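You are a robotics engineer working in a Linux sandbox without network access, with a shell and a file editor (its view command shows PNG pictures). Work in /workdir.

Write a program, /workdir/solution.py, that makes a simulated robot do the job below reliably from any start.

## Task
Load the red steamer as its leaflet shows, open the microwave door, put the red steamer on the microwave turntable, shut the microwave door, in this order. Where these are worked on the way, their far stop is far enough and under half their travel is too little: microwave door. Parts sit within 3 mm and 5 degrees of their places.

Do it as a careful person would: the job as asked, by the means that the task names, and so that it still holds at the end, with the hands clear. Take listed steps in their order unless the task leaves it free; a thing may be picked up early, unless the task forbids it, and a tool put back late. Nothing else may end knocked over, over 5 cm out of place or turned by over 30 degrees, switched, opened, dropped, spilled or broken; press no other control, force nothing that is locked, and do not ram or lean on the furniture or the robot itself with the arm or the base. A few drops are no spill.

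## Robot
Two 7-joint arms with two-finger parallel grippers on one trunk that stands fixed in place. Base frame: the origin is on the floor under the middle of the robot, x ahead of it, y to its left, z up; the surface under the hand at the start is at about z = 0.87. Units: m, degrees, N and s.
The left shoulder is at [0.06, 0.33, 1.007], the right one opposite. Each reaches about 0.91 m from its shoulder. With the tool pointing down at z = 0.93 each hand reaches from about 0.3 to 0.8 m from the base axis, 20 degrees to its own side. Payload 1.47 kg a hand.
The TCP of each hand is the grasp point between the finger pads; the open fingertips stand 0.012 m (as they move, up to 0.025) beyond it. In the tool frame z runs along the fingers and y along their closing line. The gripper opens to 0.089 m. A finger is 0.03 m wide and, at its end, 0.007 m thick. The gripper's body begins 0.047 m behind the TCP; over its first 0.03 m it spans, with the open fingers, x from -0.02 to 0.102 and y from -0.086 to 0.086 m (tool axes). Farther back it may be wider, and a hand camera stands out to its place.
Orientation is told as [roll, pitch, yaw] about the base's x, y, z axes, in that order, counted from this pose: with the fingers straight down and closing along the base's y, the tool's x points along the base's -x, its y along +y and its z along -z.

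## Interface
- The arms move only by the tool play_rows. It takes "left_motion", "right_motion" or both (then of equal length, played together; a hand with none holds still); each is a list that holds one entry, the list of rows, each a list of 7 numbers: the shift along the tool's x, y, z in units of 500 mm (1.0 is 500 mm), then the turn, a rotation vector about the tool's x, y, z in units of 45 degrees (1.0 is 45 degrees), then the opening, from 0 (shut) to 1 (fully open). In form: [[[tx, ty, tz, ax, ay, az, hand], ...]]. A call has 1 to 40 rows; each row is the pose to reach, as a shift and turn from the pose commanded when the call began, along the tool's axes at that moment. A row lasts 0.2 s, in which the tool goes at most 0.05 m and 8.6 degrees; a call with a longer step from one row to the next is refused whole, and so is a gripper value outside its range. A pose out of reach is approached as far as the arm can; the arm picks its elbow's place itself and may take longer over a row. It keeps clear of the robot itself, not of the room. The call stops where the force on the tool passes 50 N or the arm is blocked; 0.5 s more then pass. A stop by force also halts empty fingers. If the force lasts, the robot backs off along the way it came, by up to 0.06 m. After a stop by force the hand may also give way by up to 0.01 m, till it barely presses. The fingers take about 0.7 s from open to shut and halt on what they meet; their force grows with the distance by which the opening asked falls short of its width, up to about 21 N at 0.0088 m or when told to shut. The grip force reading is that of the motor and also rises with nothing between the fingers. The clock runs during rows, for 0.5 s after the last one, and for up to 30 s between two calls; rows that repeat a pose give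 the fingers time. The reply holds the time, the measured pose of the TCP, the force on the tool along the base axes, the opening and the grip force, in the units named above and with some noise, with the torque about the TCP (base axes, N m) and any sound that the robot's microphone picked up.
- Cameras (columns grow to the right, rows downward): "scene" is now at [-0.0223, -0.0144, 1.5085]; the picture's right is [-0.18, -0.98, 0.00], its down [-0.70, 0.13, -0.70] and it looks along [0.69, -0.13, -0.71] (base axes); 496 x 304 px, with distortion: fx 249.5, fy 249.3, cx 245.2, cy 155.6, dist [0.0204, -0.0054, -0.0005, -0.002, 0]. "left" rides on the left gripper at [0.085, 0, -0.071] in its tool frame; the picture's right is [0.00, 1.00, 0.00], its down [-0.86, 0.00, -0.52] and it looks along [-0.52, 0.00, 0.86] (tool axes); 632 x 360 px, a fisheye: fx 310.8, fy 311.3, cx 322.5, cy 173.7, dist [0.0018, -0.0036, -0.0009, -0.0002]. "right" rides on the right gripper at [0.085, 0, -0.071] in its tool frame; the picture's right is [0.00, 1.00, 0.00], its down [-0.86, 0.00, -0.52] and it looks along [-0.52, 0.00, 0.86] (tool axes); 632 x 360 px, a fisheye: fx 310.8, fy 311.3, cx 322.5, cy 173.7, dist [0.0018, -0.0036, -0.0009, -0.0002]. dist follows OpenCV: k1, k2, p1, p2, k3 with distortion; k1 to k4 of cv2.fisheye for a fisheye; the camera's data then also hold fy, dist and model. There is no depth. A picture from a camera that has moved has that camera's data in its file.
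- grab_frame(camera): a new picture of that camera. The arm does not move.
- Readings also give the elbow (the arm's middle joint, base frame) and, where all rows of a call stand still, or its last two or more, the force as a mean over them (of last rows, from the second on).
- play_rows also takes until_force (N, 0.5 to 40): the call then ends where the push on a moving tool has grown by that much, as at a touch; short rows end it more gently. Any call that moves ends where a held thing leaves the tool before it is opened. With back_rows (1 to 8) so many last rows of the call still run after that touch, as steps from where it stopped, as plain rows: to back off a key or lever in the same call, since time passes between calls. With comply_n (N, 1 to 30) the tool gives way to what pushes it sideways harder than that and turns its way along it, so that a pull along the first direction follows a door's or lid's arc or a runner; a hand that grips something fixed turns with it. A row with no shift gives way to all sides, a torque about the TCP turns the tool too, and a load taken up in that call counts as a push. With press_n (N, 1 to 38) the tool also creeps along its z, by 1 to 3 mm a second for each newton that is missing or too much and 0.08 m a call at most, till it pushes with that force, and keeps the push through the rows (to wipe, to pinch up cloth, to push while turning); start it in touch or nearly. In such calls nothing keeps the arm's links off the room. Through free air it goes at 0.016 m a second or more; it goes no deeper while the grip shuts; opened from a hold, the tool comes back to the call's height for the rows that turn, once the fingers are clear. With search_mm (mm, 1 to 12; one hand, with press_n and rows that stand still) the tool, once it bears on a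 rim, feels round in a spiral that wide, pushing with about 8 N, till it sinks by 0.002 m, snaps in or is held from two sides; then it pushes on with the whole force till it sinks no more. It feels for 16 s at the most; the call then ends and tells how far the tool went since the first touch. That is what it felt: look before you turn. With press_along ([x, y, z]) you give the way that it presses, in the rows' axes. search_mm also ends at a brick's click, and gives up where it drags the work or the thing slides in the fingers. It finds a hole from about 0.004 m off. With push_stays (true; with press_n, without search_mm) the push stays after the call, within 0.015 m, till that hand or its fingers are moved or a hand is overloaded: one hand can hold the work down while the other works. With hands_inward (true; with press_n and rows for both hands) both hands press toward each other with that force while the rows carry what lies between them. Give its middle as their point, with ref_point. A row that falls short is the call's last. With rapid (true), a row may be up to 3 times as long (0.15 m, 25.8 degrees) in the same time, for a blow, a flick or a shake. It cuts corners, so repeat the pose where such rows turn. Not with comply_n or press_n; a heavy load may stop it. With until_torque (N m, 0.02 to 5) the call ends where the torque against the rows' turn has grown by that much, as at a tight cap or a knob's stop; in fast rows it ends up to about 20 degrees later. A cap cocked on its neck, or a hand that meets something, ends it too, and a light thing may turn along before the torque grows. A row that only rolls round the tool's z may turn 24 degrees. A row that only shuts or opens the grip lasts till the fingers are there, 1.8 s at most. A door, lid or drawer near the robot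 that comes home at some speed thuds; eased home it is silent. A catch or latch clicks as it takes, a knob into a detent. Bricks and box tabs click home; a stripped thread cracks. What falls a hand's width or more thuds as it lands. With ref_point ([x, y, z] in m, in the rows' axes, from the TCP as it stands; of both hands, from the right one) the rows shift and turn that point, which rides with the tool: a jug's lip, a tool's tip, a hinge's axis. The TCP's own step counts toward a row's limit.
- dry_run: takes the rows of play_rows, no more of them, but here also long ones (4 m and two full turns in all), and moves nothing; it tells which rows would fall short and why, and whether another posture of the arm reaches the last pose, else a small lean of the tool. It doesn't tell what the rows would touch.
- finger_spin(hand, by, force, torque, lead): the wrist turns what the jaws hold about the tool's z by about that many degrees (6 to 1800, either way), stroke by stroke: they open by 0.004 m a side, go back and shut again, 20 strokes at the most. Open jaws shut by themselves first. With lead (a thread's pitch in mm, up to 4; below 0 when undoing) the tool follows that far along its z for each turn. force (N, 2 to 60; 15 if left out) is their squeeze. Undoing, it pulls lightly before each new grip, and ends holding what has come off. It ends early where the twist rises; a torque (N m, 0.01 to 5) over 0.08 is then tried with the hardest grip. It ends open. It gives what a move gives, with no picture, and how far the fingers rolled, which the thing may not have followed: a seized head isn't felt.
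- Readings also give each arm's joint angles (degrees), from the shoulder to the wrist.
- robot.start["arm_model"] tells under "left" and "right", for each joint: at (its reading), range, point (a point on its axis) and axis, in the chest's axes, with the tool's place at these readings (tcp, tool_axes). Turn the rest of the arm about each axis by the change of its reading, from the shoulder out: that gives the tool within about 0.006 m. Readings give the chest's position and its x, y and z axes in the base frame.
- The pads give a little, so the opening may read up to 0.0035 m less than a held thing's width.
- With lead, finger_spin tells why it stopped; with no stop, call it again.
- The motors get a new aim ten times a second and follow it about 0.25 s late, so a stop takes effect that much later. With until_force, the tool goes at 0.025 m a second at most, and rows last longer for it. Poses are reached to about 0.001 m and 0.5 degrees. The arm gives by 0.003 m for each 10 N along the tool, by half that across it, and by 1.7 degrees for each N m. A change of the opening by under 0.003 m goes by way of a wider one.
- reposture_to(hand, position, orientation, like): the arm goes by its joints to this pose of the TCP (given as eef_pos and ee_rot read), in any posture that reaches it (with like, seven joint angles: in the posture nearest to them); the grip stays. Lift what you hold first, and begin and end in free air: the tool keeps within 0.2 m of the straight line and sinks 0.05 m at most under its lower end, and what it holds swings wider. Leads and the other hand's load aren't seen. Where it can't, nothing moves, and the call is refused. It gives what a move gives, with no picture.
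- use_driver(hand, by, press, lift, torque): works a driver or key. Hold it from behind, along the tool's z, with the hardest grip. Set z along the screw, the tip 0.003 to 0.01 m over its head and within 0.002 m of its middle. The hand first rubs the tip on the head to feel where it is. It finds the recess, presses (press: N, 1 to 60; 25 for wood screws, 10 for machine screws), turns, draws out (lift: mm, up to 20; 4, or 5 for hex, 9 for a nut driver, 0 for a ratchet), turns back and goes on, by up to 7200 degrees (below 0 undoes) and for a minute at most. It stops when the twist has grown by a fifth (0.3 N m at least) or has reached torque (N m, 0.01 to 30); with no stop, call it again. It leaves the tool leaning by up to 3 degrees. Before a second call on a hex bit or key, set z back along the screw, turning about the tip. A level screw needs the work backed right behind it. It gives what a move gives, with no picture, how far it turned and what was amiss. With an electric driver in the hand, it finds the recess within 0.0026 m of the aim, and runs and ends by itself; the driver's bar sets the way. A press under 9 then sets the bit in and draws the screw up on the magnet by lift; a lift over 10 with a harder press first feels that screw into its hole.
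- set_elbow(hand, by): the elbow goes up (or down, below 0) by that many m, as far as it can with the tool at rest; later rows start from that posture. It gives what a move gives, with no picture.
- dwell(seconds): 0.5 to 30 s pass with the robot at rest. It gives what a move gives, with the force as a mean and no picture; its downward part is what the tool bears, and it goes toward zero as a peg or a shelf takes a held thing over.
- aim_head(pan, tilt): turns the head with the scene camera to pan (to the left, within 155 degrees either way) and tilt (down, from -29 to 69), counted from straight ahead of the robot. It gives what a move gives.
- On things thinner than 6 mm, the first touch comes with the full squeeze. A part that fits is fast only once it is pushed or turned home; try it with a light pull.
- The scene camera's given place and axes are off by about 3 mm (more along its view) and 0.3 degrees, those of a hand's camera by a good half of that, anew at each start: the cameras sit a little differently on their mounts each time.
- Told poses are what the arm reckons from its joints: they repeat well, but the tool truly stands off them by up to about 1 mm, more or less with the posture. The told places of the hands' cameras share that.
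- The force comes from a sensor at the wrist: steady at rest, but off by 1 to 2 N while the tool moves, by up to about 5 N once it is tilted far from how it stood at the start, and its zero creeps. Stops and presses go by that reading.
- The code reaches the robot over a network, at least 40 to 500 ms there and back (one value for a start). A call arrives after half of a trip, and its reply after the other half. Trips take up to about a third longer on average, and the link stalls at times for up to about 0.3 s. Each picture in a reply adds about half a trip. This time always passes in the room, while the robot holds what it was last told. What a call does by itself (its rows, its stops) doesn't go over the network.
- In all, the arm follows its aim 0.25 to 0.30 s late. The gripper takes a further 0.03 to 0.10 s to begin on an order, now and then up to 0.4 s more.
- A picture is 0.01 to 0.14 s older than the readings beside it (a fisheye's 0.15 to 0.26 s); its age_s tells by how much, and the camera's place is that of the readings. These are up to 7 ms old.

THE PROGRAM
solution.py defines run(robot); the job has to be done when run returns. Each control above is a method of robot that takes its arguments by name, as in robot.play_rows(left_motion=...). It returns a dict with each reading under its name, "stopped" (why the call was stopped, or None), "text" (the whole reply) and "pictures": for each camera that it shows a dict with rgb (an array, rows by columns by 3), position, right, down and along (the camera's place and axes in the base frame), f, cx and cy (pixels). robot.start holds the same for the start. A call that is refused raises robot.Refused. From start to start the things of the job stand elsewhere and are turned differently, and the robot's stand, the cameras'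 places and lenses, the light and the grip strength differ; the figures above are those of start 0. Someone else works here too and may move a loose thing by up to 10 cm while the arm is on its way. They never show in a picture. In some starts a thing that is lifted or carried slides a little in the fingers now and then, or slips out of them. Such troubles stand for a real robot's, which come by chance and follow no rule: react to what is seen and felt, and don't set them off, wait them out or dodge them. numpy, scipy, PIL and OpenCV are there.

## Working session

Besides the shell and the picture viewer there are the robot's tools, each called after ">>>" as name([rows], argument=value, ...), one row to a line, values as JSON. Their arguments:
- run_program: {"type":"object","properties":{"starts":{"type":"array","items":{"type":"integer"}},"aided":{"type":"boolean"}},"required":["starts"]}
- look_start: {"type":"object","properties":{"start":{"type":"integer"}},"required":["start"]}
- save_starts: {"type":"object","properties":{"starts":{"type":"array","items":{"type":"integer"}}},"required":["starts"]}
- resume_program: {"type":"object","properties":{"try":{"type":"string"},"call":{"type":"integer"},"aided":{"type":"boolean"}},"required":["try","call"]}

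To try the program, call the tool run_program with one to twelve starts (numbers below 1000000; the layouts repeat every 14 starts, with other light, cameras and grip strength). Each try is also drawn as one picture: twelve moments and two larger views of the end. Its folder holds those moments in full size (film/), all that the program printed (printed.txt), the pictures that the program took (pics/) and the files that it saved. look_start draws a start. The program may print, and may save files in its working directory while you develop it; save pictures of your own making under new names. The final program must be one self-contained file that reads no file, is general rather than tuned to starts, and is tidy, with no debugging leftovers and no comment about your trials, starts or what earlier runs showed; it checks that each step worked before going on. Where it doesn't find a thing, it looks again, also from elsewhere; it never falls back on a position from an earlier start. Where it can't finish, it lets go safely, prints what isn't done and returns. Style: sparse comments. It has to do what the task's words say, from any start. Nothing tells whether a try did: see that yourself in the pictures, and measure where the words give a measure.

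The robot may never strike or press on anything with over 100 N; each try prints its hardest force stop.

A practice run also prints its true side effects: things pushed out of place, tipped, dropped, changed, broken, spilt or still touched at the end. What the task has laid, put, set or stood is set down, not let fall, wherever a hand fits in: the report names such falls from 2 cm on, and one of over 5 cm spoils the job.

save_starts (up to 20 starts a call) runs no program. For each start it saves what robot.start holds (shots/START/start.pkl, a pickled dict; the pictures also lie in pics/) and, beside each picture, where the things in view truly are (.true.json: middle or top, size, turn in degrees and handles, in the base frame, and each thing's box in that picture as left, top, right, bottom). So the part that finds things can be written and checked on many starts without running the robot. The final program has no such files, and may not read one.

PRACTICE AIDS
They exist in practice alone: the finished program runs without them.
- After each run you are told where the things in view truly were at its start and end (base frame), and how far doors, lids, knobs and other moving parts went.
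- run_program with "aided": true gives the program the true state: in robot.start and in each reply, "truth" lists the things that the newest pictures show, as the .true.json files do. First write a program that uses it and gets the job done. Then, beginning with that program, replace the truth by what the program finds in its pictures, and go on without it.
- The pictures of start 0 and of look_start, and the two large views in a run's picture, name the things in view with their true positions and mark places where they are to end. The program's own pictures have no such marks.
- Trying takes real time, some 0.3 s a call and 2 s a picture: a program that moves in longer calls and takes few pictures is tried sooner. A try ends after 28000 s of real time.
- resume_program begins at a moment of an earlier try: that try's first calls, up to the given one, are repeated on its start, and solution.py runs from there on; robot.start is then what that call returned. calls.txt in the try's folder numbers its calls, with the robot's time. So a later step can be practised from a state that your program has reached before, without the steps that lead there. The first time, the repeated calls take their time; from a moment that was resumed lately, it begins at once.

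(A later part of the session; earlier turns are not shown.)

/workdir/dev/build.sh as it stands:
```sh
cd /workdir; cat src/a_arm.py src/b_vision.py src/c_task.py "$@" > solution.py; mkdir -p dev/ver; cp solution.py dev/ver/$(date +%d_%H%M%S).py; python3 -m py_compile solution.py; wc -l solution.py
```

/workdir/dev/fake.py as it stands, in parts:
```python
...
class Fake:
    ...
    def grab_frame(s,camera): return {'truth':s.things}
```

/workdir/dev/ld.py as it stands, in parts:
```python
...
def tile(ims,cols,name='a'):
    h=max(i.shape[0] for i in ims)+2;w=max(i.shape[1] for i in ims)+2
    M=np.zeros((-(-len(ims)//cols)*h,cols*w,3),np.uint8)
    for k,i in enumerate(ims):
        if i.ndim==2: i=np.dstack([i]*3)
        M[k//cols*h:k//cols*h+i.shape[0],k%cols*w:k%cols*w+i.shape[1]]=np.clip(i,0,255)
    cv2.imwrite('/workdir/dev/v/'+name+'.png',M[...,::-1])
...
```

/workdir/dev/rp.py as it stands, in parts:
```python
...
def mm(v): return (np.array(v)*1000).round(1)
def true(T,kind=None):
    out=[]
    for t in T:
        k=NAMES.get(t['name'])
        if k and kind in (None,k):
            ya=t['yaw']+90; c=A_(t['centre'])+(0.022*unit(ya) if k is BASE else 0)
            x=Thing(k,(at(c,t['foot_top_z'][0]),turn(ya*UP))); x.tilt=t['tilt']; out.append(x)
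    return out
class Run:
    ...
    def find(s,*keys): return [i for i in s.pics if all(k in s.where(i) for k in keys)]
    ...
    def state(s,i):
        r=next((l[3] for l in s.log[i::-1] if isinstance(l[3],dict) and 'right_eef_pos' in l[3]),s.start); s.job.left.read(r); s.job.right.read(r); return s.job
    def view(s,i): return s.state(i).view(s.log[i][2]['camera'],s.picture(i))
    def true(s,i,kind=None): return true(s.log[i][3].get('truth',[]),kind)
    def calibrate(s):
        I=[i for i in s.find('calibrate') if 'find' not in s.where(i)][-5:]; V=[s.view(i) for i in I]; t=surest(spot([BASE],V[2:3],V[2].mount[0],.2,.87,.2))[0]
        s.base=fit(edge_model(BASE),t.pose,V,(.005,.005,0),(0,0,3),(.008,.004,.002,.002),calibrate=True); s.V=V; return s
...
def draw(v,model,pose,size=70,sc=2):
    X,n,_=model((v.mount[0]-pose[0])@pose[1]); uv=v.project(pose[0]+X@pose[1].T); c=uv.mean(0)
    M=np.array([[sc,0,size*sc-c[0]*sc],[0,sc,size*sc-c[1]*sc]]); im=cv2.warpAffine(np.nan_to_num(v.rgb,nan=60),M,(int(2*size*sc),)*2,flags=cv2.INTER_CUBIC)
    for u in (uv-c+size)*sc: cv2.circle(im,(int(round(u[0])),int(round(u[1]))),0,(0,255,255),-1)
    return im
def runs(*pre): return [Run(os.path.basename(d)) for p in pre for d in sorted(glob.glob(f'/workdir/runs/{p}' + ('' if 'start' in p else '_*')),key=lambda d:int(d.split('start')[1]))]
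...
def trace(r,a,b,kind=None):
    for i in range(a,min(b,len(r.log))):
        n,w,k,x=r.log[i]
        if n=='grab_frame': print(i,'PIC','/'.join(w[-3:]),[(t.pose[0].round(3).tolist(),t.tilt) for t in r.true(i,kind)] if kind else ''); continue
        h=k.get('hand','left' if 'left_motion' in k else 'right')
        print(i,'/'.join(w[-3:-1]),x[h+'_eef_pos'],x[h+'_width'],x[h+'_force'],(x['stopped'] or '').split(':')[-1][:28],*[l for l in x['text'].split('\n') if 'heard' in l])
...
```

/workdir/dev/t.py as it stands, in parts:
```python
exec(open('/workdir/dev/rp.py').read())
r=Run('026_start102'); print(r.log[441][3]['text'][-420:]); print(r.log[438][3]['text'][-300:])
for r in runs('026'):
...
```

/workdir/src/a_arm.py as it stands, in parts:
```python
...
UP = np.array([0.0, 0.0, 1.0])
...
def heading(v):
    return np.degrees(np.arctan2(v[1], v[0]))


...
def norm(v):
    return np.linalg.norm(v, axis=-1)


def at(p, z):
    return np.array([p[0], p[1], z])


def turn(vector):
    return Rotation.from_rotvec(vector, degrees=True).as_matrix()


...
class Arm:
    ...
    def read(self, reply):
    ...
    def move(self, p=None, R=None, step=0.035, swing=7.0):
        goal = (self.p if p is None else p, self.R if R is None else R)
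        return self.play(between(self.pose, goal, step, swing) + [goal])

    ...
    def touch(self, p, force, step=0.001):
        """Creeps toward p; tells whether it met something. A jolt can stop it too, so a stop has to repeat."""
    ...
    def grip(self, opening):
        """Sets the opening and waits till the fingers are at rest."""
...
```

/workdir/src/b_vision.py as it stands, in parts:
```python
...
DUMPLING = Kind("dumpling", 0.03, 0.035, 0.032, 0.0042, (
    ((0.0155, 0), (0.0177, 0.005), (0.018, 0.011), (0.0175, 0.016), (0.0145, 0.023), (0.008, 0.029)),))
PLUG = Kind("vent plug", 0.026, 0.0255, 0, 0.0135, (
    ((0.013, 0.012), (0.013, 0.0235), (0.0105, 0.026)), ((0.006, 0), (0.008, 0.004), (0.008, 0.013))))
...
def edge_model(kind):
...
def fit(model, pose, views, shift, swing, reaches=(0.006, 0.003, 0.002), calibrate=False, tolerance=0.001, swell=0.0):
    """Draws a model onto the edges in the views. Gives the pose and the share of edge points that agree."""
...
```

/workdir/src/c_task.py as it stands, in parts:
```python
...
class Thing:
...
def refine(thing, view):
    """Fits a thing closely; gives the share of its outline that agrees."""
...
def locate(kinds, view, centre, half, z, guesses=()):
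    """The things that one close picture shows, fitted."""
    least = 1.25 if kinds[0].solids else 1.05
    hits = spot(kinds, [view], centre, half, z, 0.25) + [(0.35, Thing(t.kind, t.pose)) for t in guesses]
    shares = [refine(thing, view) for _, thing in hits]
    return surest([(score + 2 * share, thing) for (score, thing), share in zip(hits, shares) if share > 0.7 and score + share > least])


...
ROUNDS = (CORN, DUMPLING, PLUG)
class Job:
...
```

```bash
cd /workdir; export OMP_NUM_THREADS=1; cat > /tmp/a.py <<'E'
exec(open('/workdir/dev/rp.py').read())
r=Run('026_start110')
trace(r,76,135,PLUG)
r2=Run('026_start102'); trace(r2,430,447,PLUG)
print([t for t in r2.log[446][3]['truth'] if 'plug' in t['name'] or 'lid' in t['name']])
r.calibrate(); ims=[]
I=[i for i in r.pics if 76<=i<115]
for a,b in zip(I[::2],I[1::2]):
    v,n=r.view(a),r.view(b); T=r.true(a,PLUG)[0]
    t=[t for t in locate(ROUNDS,v,T.middle,.14,.872) if t.kind is PLUG][0]; m=edge_model(PLUG)
    pose=fit(m,t.pose,[v,n],.003,0,(.003,.002))[0]
    print(a,b,mm(pose[0]-t.pose[0]),fit(m,pose,[n],0,0,(.002,))[1],t.middle,t.pose[1][:,2],[x for x in r.log[a][3]['truth'] if 'plug' in x['name']])
    ims+=[draw(v,m,t.pose,50,3),draw(n,m,t.pose,75,2),draw(n,m,pose,75,2)]
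tile(ims,3)
E
python3 /tmp/a.py
```

```text
76 look/travel [0.3948, -0.3329, 0.9629] 0.0887 [-0.1, -0.8, -0.3] 
77 PIC examine/look/view [([0.43, -0.336, 0.867], 90)]
78 pick/grip [0.3947, -0.3328, 0.963] 0.0395 [-0.1, -0.9, -0.5] 
79 pick/grip [0.3947, -0.3328, 0.963] 0.0395 [0.0, -1.1, -0.2] 
80 pick/travel [0.3831, -0.3271, 0.9733] 0.0395 [0.0, -0.6, 0.0] 
81 pick/travel [0.3834, -0.327, 0.9551] 0.0395 [0.1, -0.9, -0.2] 
82 settle/move [0.3834, -0.327, 0.9549] 0.0395 [0.0, -0.7, -0.3] 
83 PIC transfer/pick/view [([0.43, -0.336, 0.867], 90)]
84 look/travel [0.3831, -0.3283, 0.9733] 0.0395 [0.1, -0.7, -0.5] 
85 look/travel [0.3944, -0.336, 0.9625] 0.0395 [0.0, -1.0, -0.3] 
86 look/grip [0.3945, -0.3354, 0.9626] 0.0885 [0.1, -0.9, -0.3] 
87 PIC examine/look/view [([0.43, -0.336, 0.867], 90)]
88 pick/grip [0.3945, -0.3354, 0.9626] 0.0393 [-0.1, -1.2, -0.3] 
89 pick/grip [0.3945, -0.3354, 0.9626] 0.0393 [0.1, -1.0, -0.3] 
90 pick/travel [0.3849, -0.3212, 0.9722] 0.0393 [0.5, -0.5, -0.2] 
91 pick/travel [0.3852, -0.3217, 0.9549] 0.0393 [0.5, -0.5, -0.4] 
92 settle/move [0.3859, -0.3214, 0.9555] 0.0393 [0.0, -0.5, -0.6] 
93 settle/move [0.3855, -0.3206, 0.9548] 0.0393 [0.3, -0.6, -0.1] 
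94 PIC transfer/pick/view [([0.43, -0.336, 0.867], 90)]
95 look/travel [0.3856, -0.3216, 0.9731] 0.0393 [0.5, -0.7, -0.6] 
96 look/travel [0.3945, -0.3358, 0.9629] 0.0393 [0.2, -1.1, -0.5] 
97 look/grip [0.3944, -0.3357, 0.9629] 0.0887 [0.0, -0.9, -0.4] 
98 PIC examine/look/view [([0.43, -0.336, 0.867], 90)]
99 pick/grip [0.3944, -0.3357, 0.9629] 0.0395 [0.1, -1.0, -0.5] 
100 pick/grip [0.3944, -0.3357, 0.9629] 0.0395 [0.0, -1.0, -0.5] 
101 pick/travel [0.3838, -0.3276, 0.9725] 0.0395 [0.3, -0.7, -0.2] 
102 pick/travel [0.384, -0.3277, 0.9547] 0.0395 [0.3, -0.6, -0.4] 
103 settle/move [0.3827, -0.3273, 0.9547] 0.0395 [0.2, -1.0, -0.4] 
104 settle/move [0.384, -0.3264, 0.9548] 0.0395 [0.1, -0.8, -0.5] 
105 PIC transfer/pick/view [([0.43, -0.336, 0.867], 90)]
106 look/travel [0.3838, -0.3264, 0.973] 0.0395 [0.3, -0.7, -0.4] 
107 look/travel [0.3949, -0.3355, 0.9628] 0.0395 [0.0, -0.9, -0.6] 
108 look/grip [0.395, -0.3356, 0.9628] 0.0887 [0.2, -1.2, -0.5] 
109 PIC examine/look/view [([0.43, -0.336, 0.867], 90)]
110 pick/grip [0.395, -0.3355, 0.9628] 0.0393 [-0.1, -1.0, -0.4] 
111 pick/grip [0.395, -0.3355, 0.9628] 0.0393 [-0.1, -0.9, -0.4] 
112 pick/travel [0.3852, -0.3214, 0.9732] 0.0393 [0.4, -0.8, -0.6] 
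113 pick/travel [0.3857, -0.321, 0.9553] 0.0393 [0.4, -0.6, -0.4] 
114 settle/move [0.3858, -0.3209, 0.9551] 0.0393 [0.4, -0.4, -0.7] 
115 PIC transfer/pick/view [([0.43, -0.336, 0.867], 90)]
116 pick/touch [0.4142, -0.3303, 0.9012] 0.0393 [0.1, -0.8, -0.6] 
117 settle/move [0.414, -0.3303, 0.9011] 0.0393 [0.1, -0.6, -0.6] 
118 pick/grip [0.414, -0.3303, 0.9011] 0.0255 [0.2, -0.6, -0.4] 
119 pick/grip [0.414, -0.3303, 0.9011] 0.0255 [0.3, -0.7, -0.1] 
120 put/move [0.4137, -0.3302, 0.9714] 0.0255 [0.3, -0.8, -0.5] 
121 put/travel [0.488, -0.1323, 0.9755] 0.0255 [-0.5, -2.2, -0.7] 
122 put/move [0.488, -0.132, 0.9756] 0.0255 [-0.5, -2.4, -0.8] 
123 put/move [0.4876, -0.1314, 0.9356] 0.0255 [-0.4, -2.1, -0.8] 
124 settle/move [0.4875, -0.1324, 0.9355] 0.0255 [-0.6, -2.2, -1.1] 
125 settle/move [0.4889, -0.1311, 0.9362] 0.0255 [-0.4, -2.3, -0.6] 
126 lower/touch [0.4874, -0.132, 0.9141] 0.0255 [-0.5, -2.4, -0.6] 
127 lower/touch [0.4882, -0.1317, 0.9] 0.0255 [-0.7, -2.3, 0.3]  the force on the tool chang
128 lower/touch [0.488, -0.1316, 0.9] 0.0255 [-0.9, -2.4, 0.2]  the force on the tool chang
129 let_go/grip [0.4879, -0.1317, 0.8998] 0.0315 [-0.5, -2.1, -0.9] 
130 let_go/move [0.4427, -0.1578, 0.9299] 0.0315 [-0.4, -2.2, -0.9] 
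131 look/travel [0.2915, -0.5242, 1.0275] 0.0315 [1.0, 0.4, -0.7] 
132 look/grip [0.2916, -0.5241, 1.0274] 0.0887 [1.0, 0.3, -0.5] 
133 PIC examine/look/view [([0.504, -0.123, 0.87], 0)]
134 pick/grip [0.2916, -0.5241, 1.0274] 0.0168 [0.9, 0.6, -0.6] 
430 put/move [0.5371, -0.3415, 0.9825] 0.026 [0.5, 0.3, 0.6] 
431 put/travel [0.2979, -0.3082, 1.1113] 0.026 [0.4, 0.5, 0.8] 
432 PIC put/still_there/view [([0.297, -0.308, 1.073], 0)]
433 put/move [0.2978, -0.3083, 1.111] 0.026 [0.3, 0.4, 0.6] 
434 put/move [0.298, -0.3075, 1.0714] 0.026 [0.5, 0.5, 0.6] 
435 settle/move [0.2979, -0.3085, 1.0719] 0.026 [0.3, 0.4, 0.7] 
436 settle/move [0.2982, -0.3073, 1.0716] 0.026 [0.4, 0.4, 0.5] 
437 lower/touch [0.2979, -0.308, 1.0506] 0.026 [0.3, 0.5, 0.7] 
438 lower/touch [0.2977, -0.3081, 1.036] 0.026 [0.6, 0.1, 1.4]  the force on the tool chang heard: snap
439 lower/touch [0.2974, -0.3079, 1.0359] 0.026 [0.6, 0.4, 1.1]  the force on the tool chang
440 insert/touch [0.2978, -0.3088, 1.036] 0.026 [0.1, 0.4, 1.3]  the force on the tool chang
441 insert/touch [0.2975, -0.3086, 1.0359] 0.026 [0.5, 0.3, 1.6]  the force on the tool chang heard: pop
442 let_go/grip [0.2972, -0.3087, 1.0357] 0.0316 [0.4, 0.4, 0.6] 
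443 let_go/move [0.2972, -0.309, 1.0957] 0.0316 [0.5, 0.6, 0.5] 
444 look/travel [0.2617, -0.3107, 1.0853] 0.0316 [-0.1, 0.7, 0.5] 
445 look/grip [0.2618, -0.3107, 1.0853] 0.0888 [0.2, 0.7, 0.5] 
446 PIC recheck/look/view [([0.296, -0.308, 0.998], 0)]
[{'name': 'red steamer lid', 'centre': [0.296, -0.309, 0.996], 'size': [0.14, 0.14, 0.028], 'yaw': 0.0, 'tilt': 0, 'foot_top_z': [0.982, 1.01]}, {'name': 'white vent plug', 'centre': [0.296, -0.308, 1.011], 'size': [0.026, 0.026, 0.026], 'yaw': -90.0, 'tilt': 0, 'foot_top_z': [0.998, 1.024]}]
77 83 [-0.   0.2 -1.8] 0.5227272727272727 [ 0.4309 -0.3359  0.8848] [-0.951   0.3093  0.    ] [{'name': 'white vent plug', 'centre': [0.43, -0.336, 0.883], 'size': [0.026, 0.026, 0.026], 'yaw': 72.0, 'tilt': 90, 'foot_top_z': [0.867, 0.898]}]
87 94 [-0.   0.2 -1.8] 0.5 [ 0.4309 -0.336   0.8848] [-0.9502  0.3117  0.    ] [{'name': 'white vent plug', 'centre': [0.43, -0.336, 0.883], 'size': [0.026, 0.026, 0.026], 'yaw': 72.0, 'tilt': 90, 'foot_top_z': [0.867, 0.898]}]
98 105 [ 0.   0.2 -1.8] 0.5454545454545454 [ 0.431  -0.3361  0.8848] [-0.9509  0.3095  0.    ] [{'name': 'white vent plug', 'centre': [0.43, -0.336, 0.883], 'size': [0.026, 0.026, 0.026], 'yaw': 72.0, 'tilt': 90, 'foot_top_z': [0.867, 0.898]}]
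```

View /workdir/dev/v/a.png

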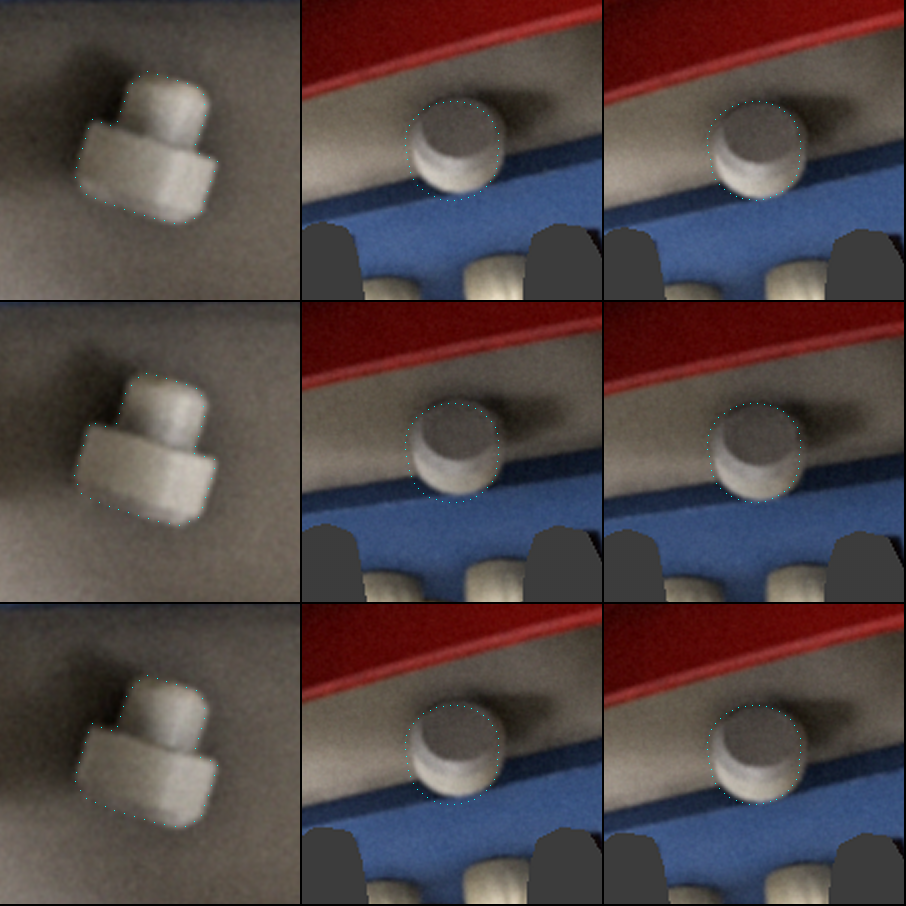

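```bash
cd /workdir; sed -n 436,448p runs/026_start102/calls.txt | cut -c1-200; cat dev/e16.py | head -40; cat > dev/e17.py <<'E'


def run(robot):
    j=Job(robot); a=j.right
    def say(t): print(t,a.p,a.width,a.force,a.stopped[-30:],repr(a.sounds)); a.sounds=''
    def plug():
        print([ (t['centre'],t['tilt']) for t in robot.grab_frame(camera='right').get('truth',[]) if 'plug' in t['name'] or 'lid' in t['name']])
    say('start'); p=at(a.p,1.036); R=a.R
    a.grip(0); a.move(p+0.025*UP); a.touch(p+0.004*UP,6); say('6N'); a.touch(p+0.004*UP,12); say('12N'); a.touch(p+0.004*UP,18); say('18N'); a.move(p+0.04*UP); say('up'); plug()
    a.grip(0.036); a.move(p,step=0.01); a.grip(0); say('grip')
    for k in range(6):
        a.move(p+0.001*(k+1)*UP); say('pull%d'%k); plug()
    a.touch(p-0.006*UP,6); say('down'); plug()
    for k in range(4):
        a.move(p+0.001*(k+1)*UP); say('pull%d'%k); plug()
    a.touch(p-0.006*UP,6); say('down'); plug()
    a.grip(0.036); a.move(p+0.06*UP,step=0.01)
E
sh dev/build.sh dev/e17.py
```

```text
436 692.6 s play_rows
437 693.7 s play_rows
438 695.6 s play_rows
439 700.2 s play_rows
440 702.0 s play_rows
441 704.2 s play_rows
442 706.7 s play_rows
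443 708.0 s play_rows
444 710.4 s play_rows
445 712.1 s reposture_to
446 713.8 s play_rows
447 713.9 s grab_frame
448 716.9 s reposture_to

def run(robot):
    j=Job(robot); j.oven=(np.array([.6144,-.0441,0]),turn(-.95*UP))
    for p,az,dip in (((.48,-.5,1.2),-10,5),((.48,-.5,1.42),-10,0),((.48,-.05,1.25),20,0),((.48,-.05,1.42),20,0),((.36,-.8,1.2),-50,-10)):
        try: j.right.travel((np.array(p),level(az,dip))); robot.grab_frame(camera="right")
        except Trouble as e: print(e)
1447 solution.py
```

>>> resume_program(try="026_start102", call=444, aided=true)

```text
start 102: the program ran to its end; ended at 759 s after 42 calls; force stops 0; side effects: none; picture: runs/029_start102/film.png
truly, at the start (base frame, m): red steamer middle [0.297, -0.345, 0.885], turned -88.0 degrees; green steamer basket middle [0.299, -0.535, 0.899], turned -89.0 degrees; corn piece middle [0.724, -0.371, 0.886], turned -103.0 degrees; corn piece middle [0.613, -0.294, 0.89], turned -90.0 degrees; corn piece middle [0.738, -0.226, 0.886], turned 54.0 degrees; corn piece middle [0.493, -0.43, 0.89], turned 78.0 degrees; white steamer basket middle [0.302, -0.705, 0.899], turned -89.0 degrees; dumpling middle [0.553, -0.233, 0.889], turned -90.0 degrees; dumpling middle [0.553, -0.294, 0.889], turned -90.0 degrees; dumpling middle [0.737, -0.459, 0.885], turned 115.0 degrees; dumpling middle [0.553, -0.416, 0.889], turned -90.0 degrees; red steamer lid middle [0.304, -0.875, 0.888], turned -89.0 degrees; white vent plug middle [0.536, -0.341, 0.887], turned -90.0 degrees; microwave door middle [0.638, 0.154, 1.039], turned to 0.0 degrees (shut 0.0, open 100.0); power level key middle [0.615, -0.08, 1.096], slid to -0.0 (shut 0.0, open 0.001); one key middle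 [0.615, -0.066, 1.076], slid to -0.0 (shut 0.0, open 0.001)
truly, at the end (base frame, m): red steamer middle [0.298, -0.288, 0.885], turned 180.0 degrees; green steamer basket middle [0.298, -0.309, 0.919], turned 0.0 degrees; corn piece middle [0.331, -0.341, 0.92], turned -148.0 degrees; corn piece middle [0.264, -0.342, 0.92], turned -46.0 degrees; corn piece middle [0.331, -0.276, 0.92], turned 83.0 degrees; corn piece middle [0.266, -0.275, 0.92], turned -88.0 degrees; white steamer basket middle [0.297, -0.308, 0.963], turned -90.0 degrees; dumpling middle [0.329, -0.34, 0.963], turned -150.0 degrees; dumpling middle [0.329, -0.276, 0.963], turned -95.0 degrees; dumpling middle [0.264, -0.276, 0.963], turned 174.0 degrees; dumpling middle [0.264, -0.341, 0.963], turned -90.0 degrees; red steamer lid middle [0.298, -0.309, 0.996], turned 0.0 degrees; white vent plug middle [0.298, -0.309, 1.011], turned -90.0 degrees; microwave door middle [0.638, 0.154, 1.039], turned to 0.0 degrees (shut 0.0, open 100.0); lunch tray middle [0.558, -0.325, 0.876], turned -90.0 degrees; reheat key middle [0.614, -0.117, 1.094], slid to -0.0 (shut 0.0, open 0.001)
truly, parts that move: microwave door turns from 0 (shut) to 100 (open) degrees: 0 at the start, 0 to 0 on the way, 0 at the end; power level key slides from 0 (shut) to 1 (open) mm: -0 at the start, -0 to -0 on the way, -0 at the end; one key slides from 0 (shut) to 1 (open) mm: -0 at the start, -0 to -0 on the way, -0 at the end; reheat key slides from 0 (shut) to 1 (open) mm: -0 at the start, -0 to -0 on the way, -0 at the end; hot drink key slides from 0 (shut) to 1 (open) mm: -0 at the start, -0 to -0 on the way, -0 at the end; four key slides from 0 (shut) to 1 (open) mm: -0 at the start, -0 to -0 on the way, -0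 at the end; eight key slides from 0 (shut) to 1 (open) mm: -0 at the start, -0 to -0 on the way, -0 at the end; seven key slides from 0 (shut) to 1 (open) mm: -0 at the start, -0 to -0 on the way, -0 at the end
start [ 0.2974 -0.3089  1.0957] 0.0316 [0.5 0.6 0.5]  ''
6N [ 0.2972 -0.3088  1.049 ] 0.0 [0.5 0.5 1.5] , as far along as the tool got ": snap\nstopped in row 17 (right hand): the force on the tool changed by as much as was asked; the commanded pose now lies on the row's line, as far along as the tool got"
12N [ 0.2978 -0.3087  1.049 ] 0.0 [0.1 0.1 2. ] , as far along as the tool got ''
18N [ 0.2983 -0.3085  1.0487] 0.0 [-2.3 -0.5 17. ]  ''
up [ 0.2969 -0.3091  1.0667] 0.0 [0.4 0.6 0.5]  ''
[([0.298, -0.308, 0.996], 0), ([0.298, -0.308, 1.011], 0)]
grip [ 0.2977 -0.3089  1.0369] 0.026 [0.37 0.64 1.06]  ''
pull0 [ 0.2977 -0.3089  1.0369] 0.026 [0.3 0.6 1.1]  ''
[([0.298, -0.309, 0.996], 0), ([0.298, -0.309, 1.011], 0)]
pull1 [ 0.2967 -0.3089  1.0376] 0.026 [ 0.4  0.6 -0.2]  ''
[([0.297, -0.309, 0.997], 0), ([0.297, -0.309, 1.012], 0)]
pull2 [ 0.2978 -0.3091  1.0381] 0.026 [ 0.3  0.6 -0.3]  ''
[([0.298, -0.309, 0.997], 0), ([0.298, -0.309, 1.012], 0)]
pull3 [ 0.2977 -0.3093  1.0406] 0.026 [ 0.4  0.6 -0.2]  ''
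[([0.298, -0.309, 1.0], 0), ([0.298, -0.309, 1.015], 0)]
pull4 [ 0.2965 -0.3088  1.0413] 0.026 [ 0.3  0.6 -0.2]  ''
[([0.297, -0.309, 1.0], 0), ([0.297, -0.309, 1.015], 0)]
pull5 [ 0.2978 -0.3093  1.0417] 0.026 [ 0.3  0.6 -0.2]  ''
[([0.298, -0.309, 1.001], 0), ([0.298, -0.309, 1.016], 0)]
down [ 0.2978 -0.3083  1.0369] 0.026 [0.1 0.3 1.2] , as far along as the tool got ''
[([0.298, -0.308, 0.996], 0), ([0.298, -0.308, 1.011], 0)]
pull0 [ 0.2976 -0.3093  1.0371] 0.026 [0.5 1.  0.7]  ''
[([0.297, -0.309, 0.996], 0), ([0.298, -0.309, 1.011], 0)]
pull1 [ 0.2978 -0.3094  1.0376] 0.026 [ 0.5  0.8 -0.3]  ''
[([0.297, -0.309, 0.997], 0), ([0.298, -0.309, 1.012], 0)]
pull2 [ 0.2967 -0.3085  1.0388] 0.026 [ 0.4  0.8 -0.3]  ''
[([0.297, -0.308, 0.998], 0), ([0.297, -0.308, 1.013], 0)]
pull3 [ 0.2979 -0.3085  1.0397] 0.026 [ 0.4  0.5 -0.3]  ''
[([0.298, -0.308, 0.999], 0), ([0.298, -0.308, 1.014], 0)]
down [ 0.2978 -0.3092  1.0368] 0.026 [-0.2  0.5  1.4] , as far along as the tool got ''
[([0.298, -0.309, 0.996], 0), ([0.298, -0.309, 1.011], 0)]
```

```bash
cd /workdir; export OMP_NUM_THREADS=1; cat dev/place.py; python3 dev/place.py 026
```

```text
exec(open('/workdir/dev/rp.py').read())
ALL={}
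for r in runs(*sys.argv[1:]):
    out=[]
    for i in r.find('fill','put'):
        g=max(k for k in range(i) if r.log[k][1][-3:-1]==['pick','grip']); n=max(k for k in r.find('pick') if k<g)
        e=min(k for k in range(i,len(r.log)) if 'let_go' in r.log[k][1])-1; c=min([k for k in r.find('recheck') if k>e],default=None)
        if c is None or 'put_back' in r.log[e][1]: continue
        G,P,E=(r.state(k).right.pose for k in (g,i,e))
        t0=min(r.true(n),key=lambda t:norm(t.middle-G[0]-.015*G[1][:,2])); t1=min(r.true(i,t0.kind),key=lambda t:norm(t.middle-P[0])); t2=min(r.true(c,t0.kind),key=lambda t:norm(t.middle-E[0]))
        if norm(t1.middle-P[0])>.04: continue
        B=max((t for t in r.true(c) if t.kind in (GREEN,WHITE)),key=lambda t:t.pose[0][2]); seat=min(seats(B),key=lambda s:norm(s[0]-t2.pose[0]))[0]
        k=min(k for k in range(i,e+1) if r.log[k][1][-3:-1]==['lower','touch']); a=r.state(k-1).right; row=A_(r.log[k][2]['right_motion'][0][-1]); rel=a.p+a.R@row[:3]*.5-.014*UP
        F=turn((heading(E[1][:,1])+90)*UP); foot=E[0]+E[1]@((t1.pose[0]-P[0])@P[1])
        v=[np.degrees(np.arccos(-E[1][2,2])),*mm((E[0]-rel)@F),*mm((foot-E[0]+rel-seat)@F),*mm((t2.pose[0]-seat)@F)[:2],t2.tilt]
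        ALL.setdefault(t0.kind.name,[]).append(v)
        if norm(v[7:9])>1.9 or v[9] or abs(v[3])>2.5: print(r.name,e,t0.kind.name[:3],np.round(v,1))
print('lean | arm-release xyz | planned foot-seat xyz | final xy | tilt')
for k,a in ALL.items(): print(k,len(a),'\n',np.mean(a,0).round(1),'\n',np.std(a,0).round(1))
026_start98 128 cor [ 0.4  0.4 -0.2  2.6 -0.6 -0.5 -3.5 -0.7  0.1  0. ]
026_start100 301 dum [ 0.4 -0.2 -0.4  1.7 -0.9  1.  -3.4 -2.1  0.7  0. ]
026_start100 359 dum [ 0.3 -0.5 -0.2  1.6 -2.5 -0.4 -2.  -2.9  0.   0. ]
026_start101 159 cor [ 0.2 -0.1 -0.9  0.1 -1.   0.  -0.2 -1.4 -1.4  0. ]
026_start102 353 dum [ 0.4 -0.1  0.3  1.6 -3.   0.2 -2.2 -2.9 -0.   0. ]
026_start104 151 cor [11.9  0.6  0.1  3.9 -0.1 -0.9  0.3 -0.  -0.   0. ]
026_start105 154 cor [12.2 -0.2  0.   3.2  0.9 -0.6 -3.3  1.4 -0.   0. ]
026_start108 166 cor [ 0.   0.4 -0.6  2.9 -0.1 -0.2 -3.4  0.7 -0.7  0. ]
026_start108 222 cor [11.9 -0.5 -0.2  3.5 -0.4 -0.1 -3.2 -0.  -0.   0. ]
026_start109 158 cor [12.   0.7  0.6  3.1 -2.1  0.6 -3.2 -1.4  0.8  0. ]
026_start109 333 dum [ 0.4  0.  -0.1  0.6  0.   2.3 -0.5 -0.   2.   0. ]
026_start110 217 cor [ 0.5  0.1  0.7  0.5 -1.5  0.7 -0.6 -1.5  1.4  0. ]
026_start110 274 cor [ 0.4 -0.4  0.5  3.9 -1.6  1.3 -0.2 -0.7  0.7  8. ]
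026_start111 217 cor [ 0.1 -0.4  0.1 -1.1  0.8 -2.1  0.9  0.7 -2.1  0. ]
lean | arm-release xyz | planned foot-seat xyz | final xy | tilt
corn 44 
 [ 5.6  0.1 -0.   0.7  0.   0.2 -0.6  0.   0.1  0.2] 
 [8.2 0.3 0.4 1.4 0.8 0.8 1.3 0.8 0.8 1.2]
dumpling 45 
 [ 1.   0.  -0.   1.  -0.8  0.2 -1.3 -0.6  0.   0. ] 
 [3.  0.3 0.2 0.5 0.9 0.8 1.1 0.8 0.7 0. ]
```

```bash
cd /workdir; export OMP_NUM_THREADS=1; cat > dev/pickerr.py <<'E'
exec(open('/workdir/dev/rp.py').read())
ims=[];D=[]
for r in runs(*sys.argv[1:]):
    try: r.calibrate()
    except Exception: continue
    for b in r.find('fill','pick'):
        a=max(i for i in r.pics if i<b); arm=r.state(b).right; c=arm.p+arm.R[:,2]*.075
        T=min(r.true(b),key=lambda t:norm(t.middle-c))
        if T.kind is not DUMPLING or norm(T.middle-c)>.02: continue
        F=turn((heading(arm.R[:,1])+90)*UP)
        v,n=r.view(a),r.view(b); t=Thing(T.kind,(at(T.pose[0],.872)+[.001,-.001,0],np.eye(3))); refine(t,v); m=edge_model(T.kind)
        pose,s=fit(m,t.pose,[v,n],.003,0,(.003,.002))
        pose2,s2=fit(m,t.pose,[v,n],.003,0,(.003,.002),swell=.0002)
        e=[*mm((t.pose[0]-T.pose[0])@F)[:2],*mm((pose[0]-T.pose[0])@F),*mm((pose2[0]-T.pose[0])@F)]; D.append(e)
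        if norm(e[2:4])>1.4: print(r.name,a,b,np.array(e),round(s,2)); ims+=[draw(v,m,pose,55,2),draw(n,m,pose,55,2)]
print(len(D),np.mean(D,0),np.std(D,0)); tile(ims[:24],4)
E
python3 dev/pickerr.py 026
```

```text
026_start100 252 258 [1.1 1.2 1.3 1.4 0.9 1.1 1.3 0.1] 1.0
026_start100 279 286 [1.  1.9 1.2 1.8 2.2 1.  1.8 1.7] 1.0
026_start100 308 314 [ 1.5 -0.1  1.7  0.5  1.3  1.5  0.2  0.7] 0.97
026_start100 336 343 [2.1 0.5 2.2 0.6 1.9 2.1 0.6 1.5] 1.0
026_start100 365 371 [ -0.5   1.1  -0.9   1.4 -77.6  -0.8   1.4 -76.7] 0.54
026_start102 277 284 [ 0.3 -1.2  1.  -1.3  0.9  0.3 -1.3 -0.9] 0.86
026_start102 360 366 [ 1.6 -0.2  1.8 -0.4  3.5  1.7 -0.4  2.8] 1.0
026_start110 403 409 [ 1.2  0.1  1.7 -0.2  1.4  1.2 -0.1 -0. ] 0.89
026_start111 259 266 [-1.4 -3.3 -1.3 -3.2 -0.  -1.4 -3.3 -1.1] 0.78
026_start111 286 294 [ 1.9 -2.4  2.3 -2.5 -1.2  2.1 -2.5 -1.8] 1.0
026_start111 316 323 [-0.3 -2.6  0.1 -2.  -1.7 -0.1 -2.2 -3.1] 0.96
026_start111 346 352 [ 1.5 -2.5  1.6 -1.9 -1.2  1.5 -2.2 -1.8] 0.96
45 [ 0.26   -0.1756  0.5844 -0.24   -0.8311  0.2844 -0.2244 -1.8578] [ 0.7144  0.962   0.7121  0.9096 11.6044  0.7272  0.9312 11.3264]
```

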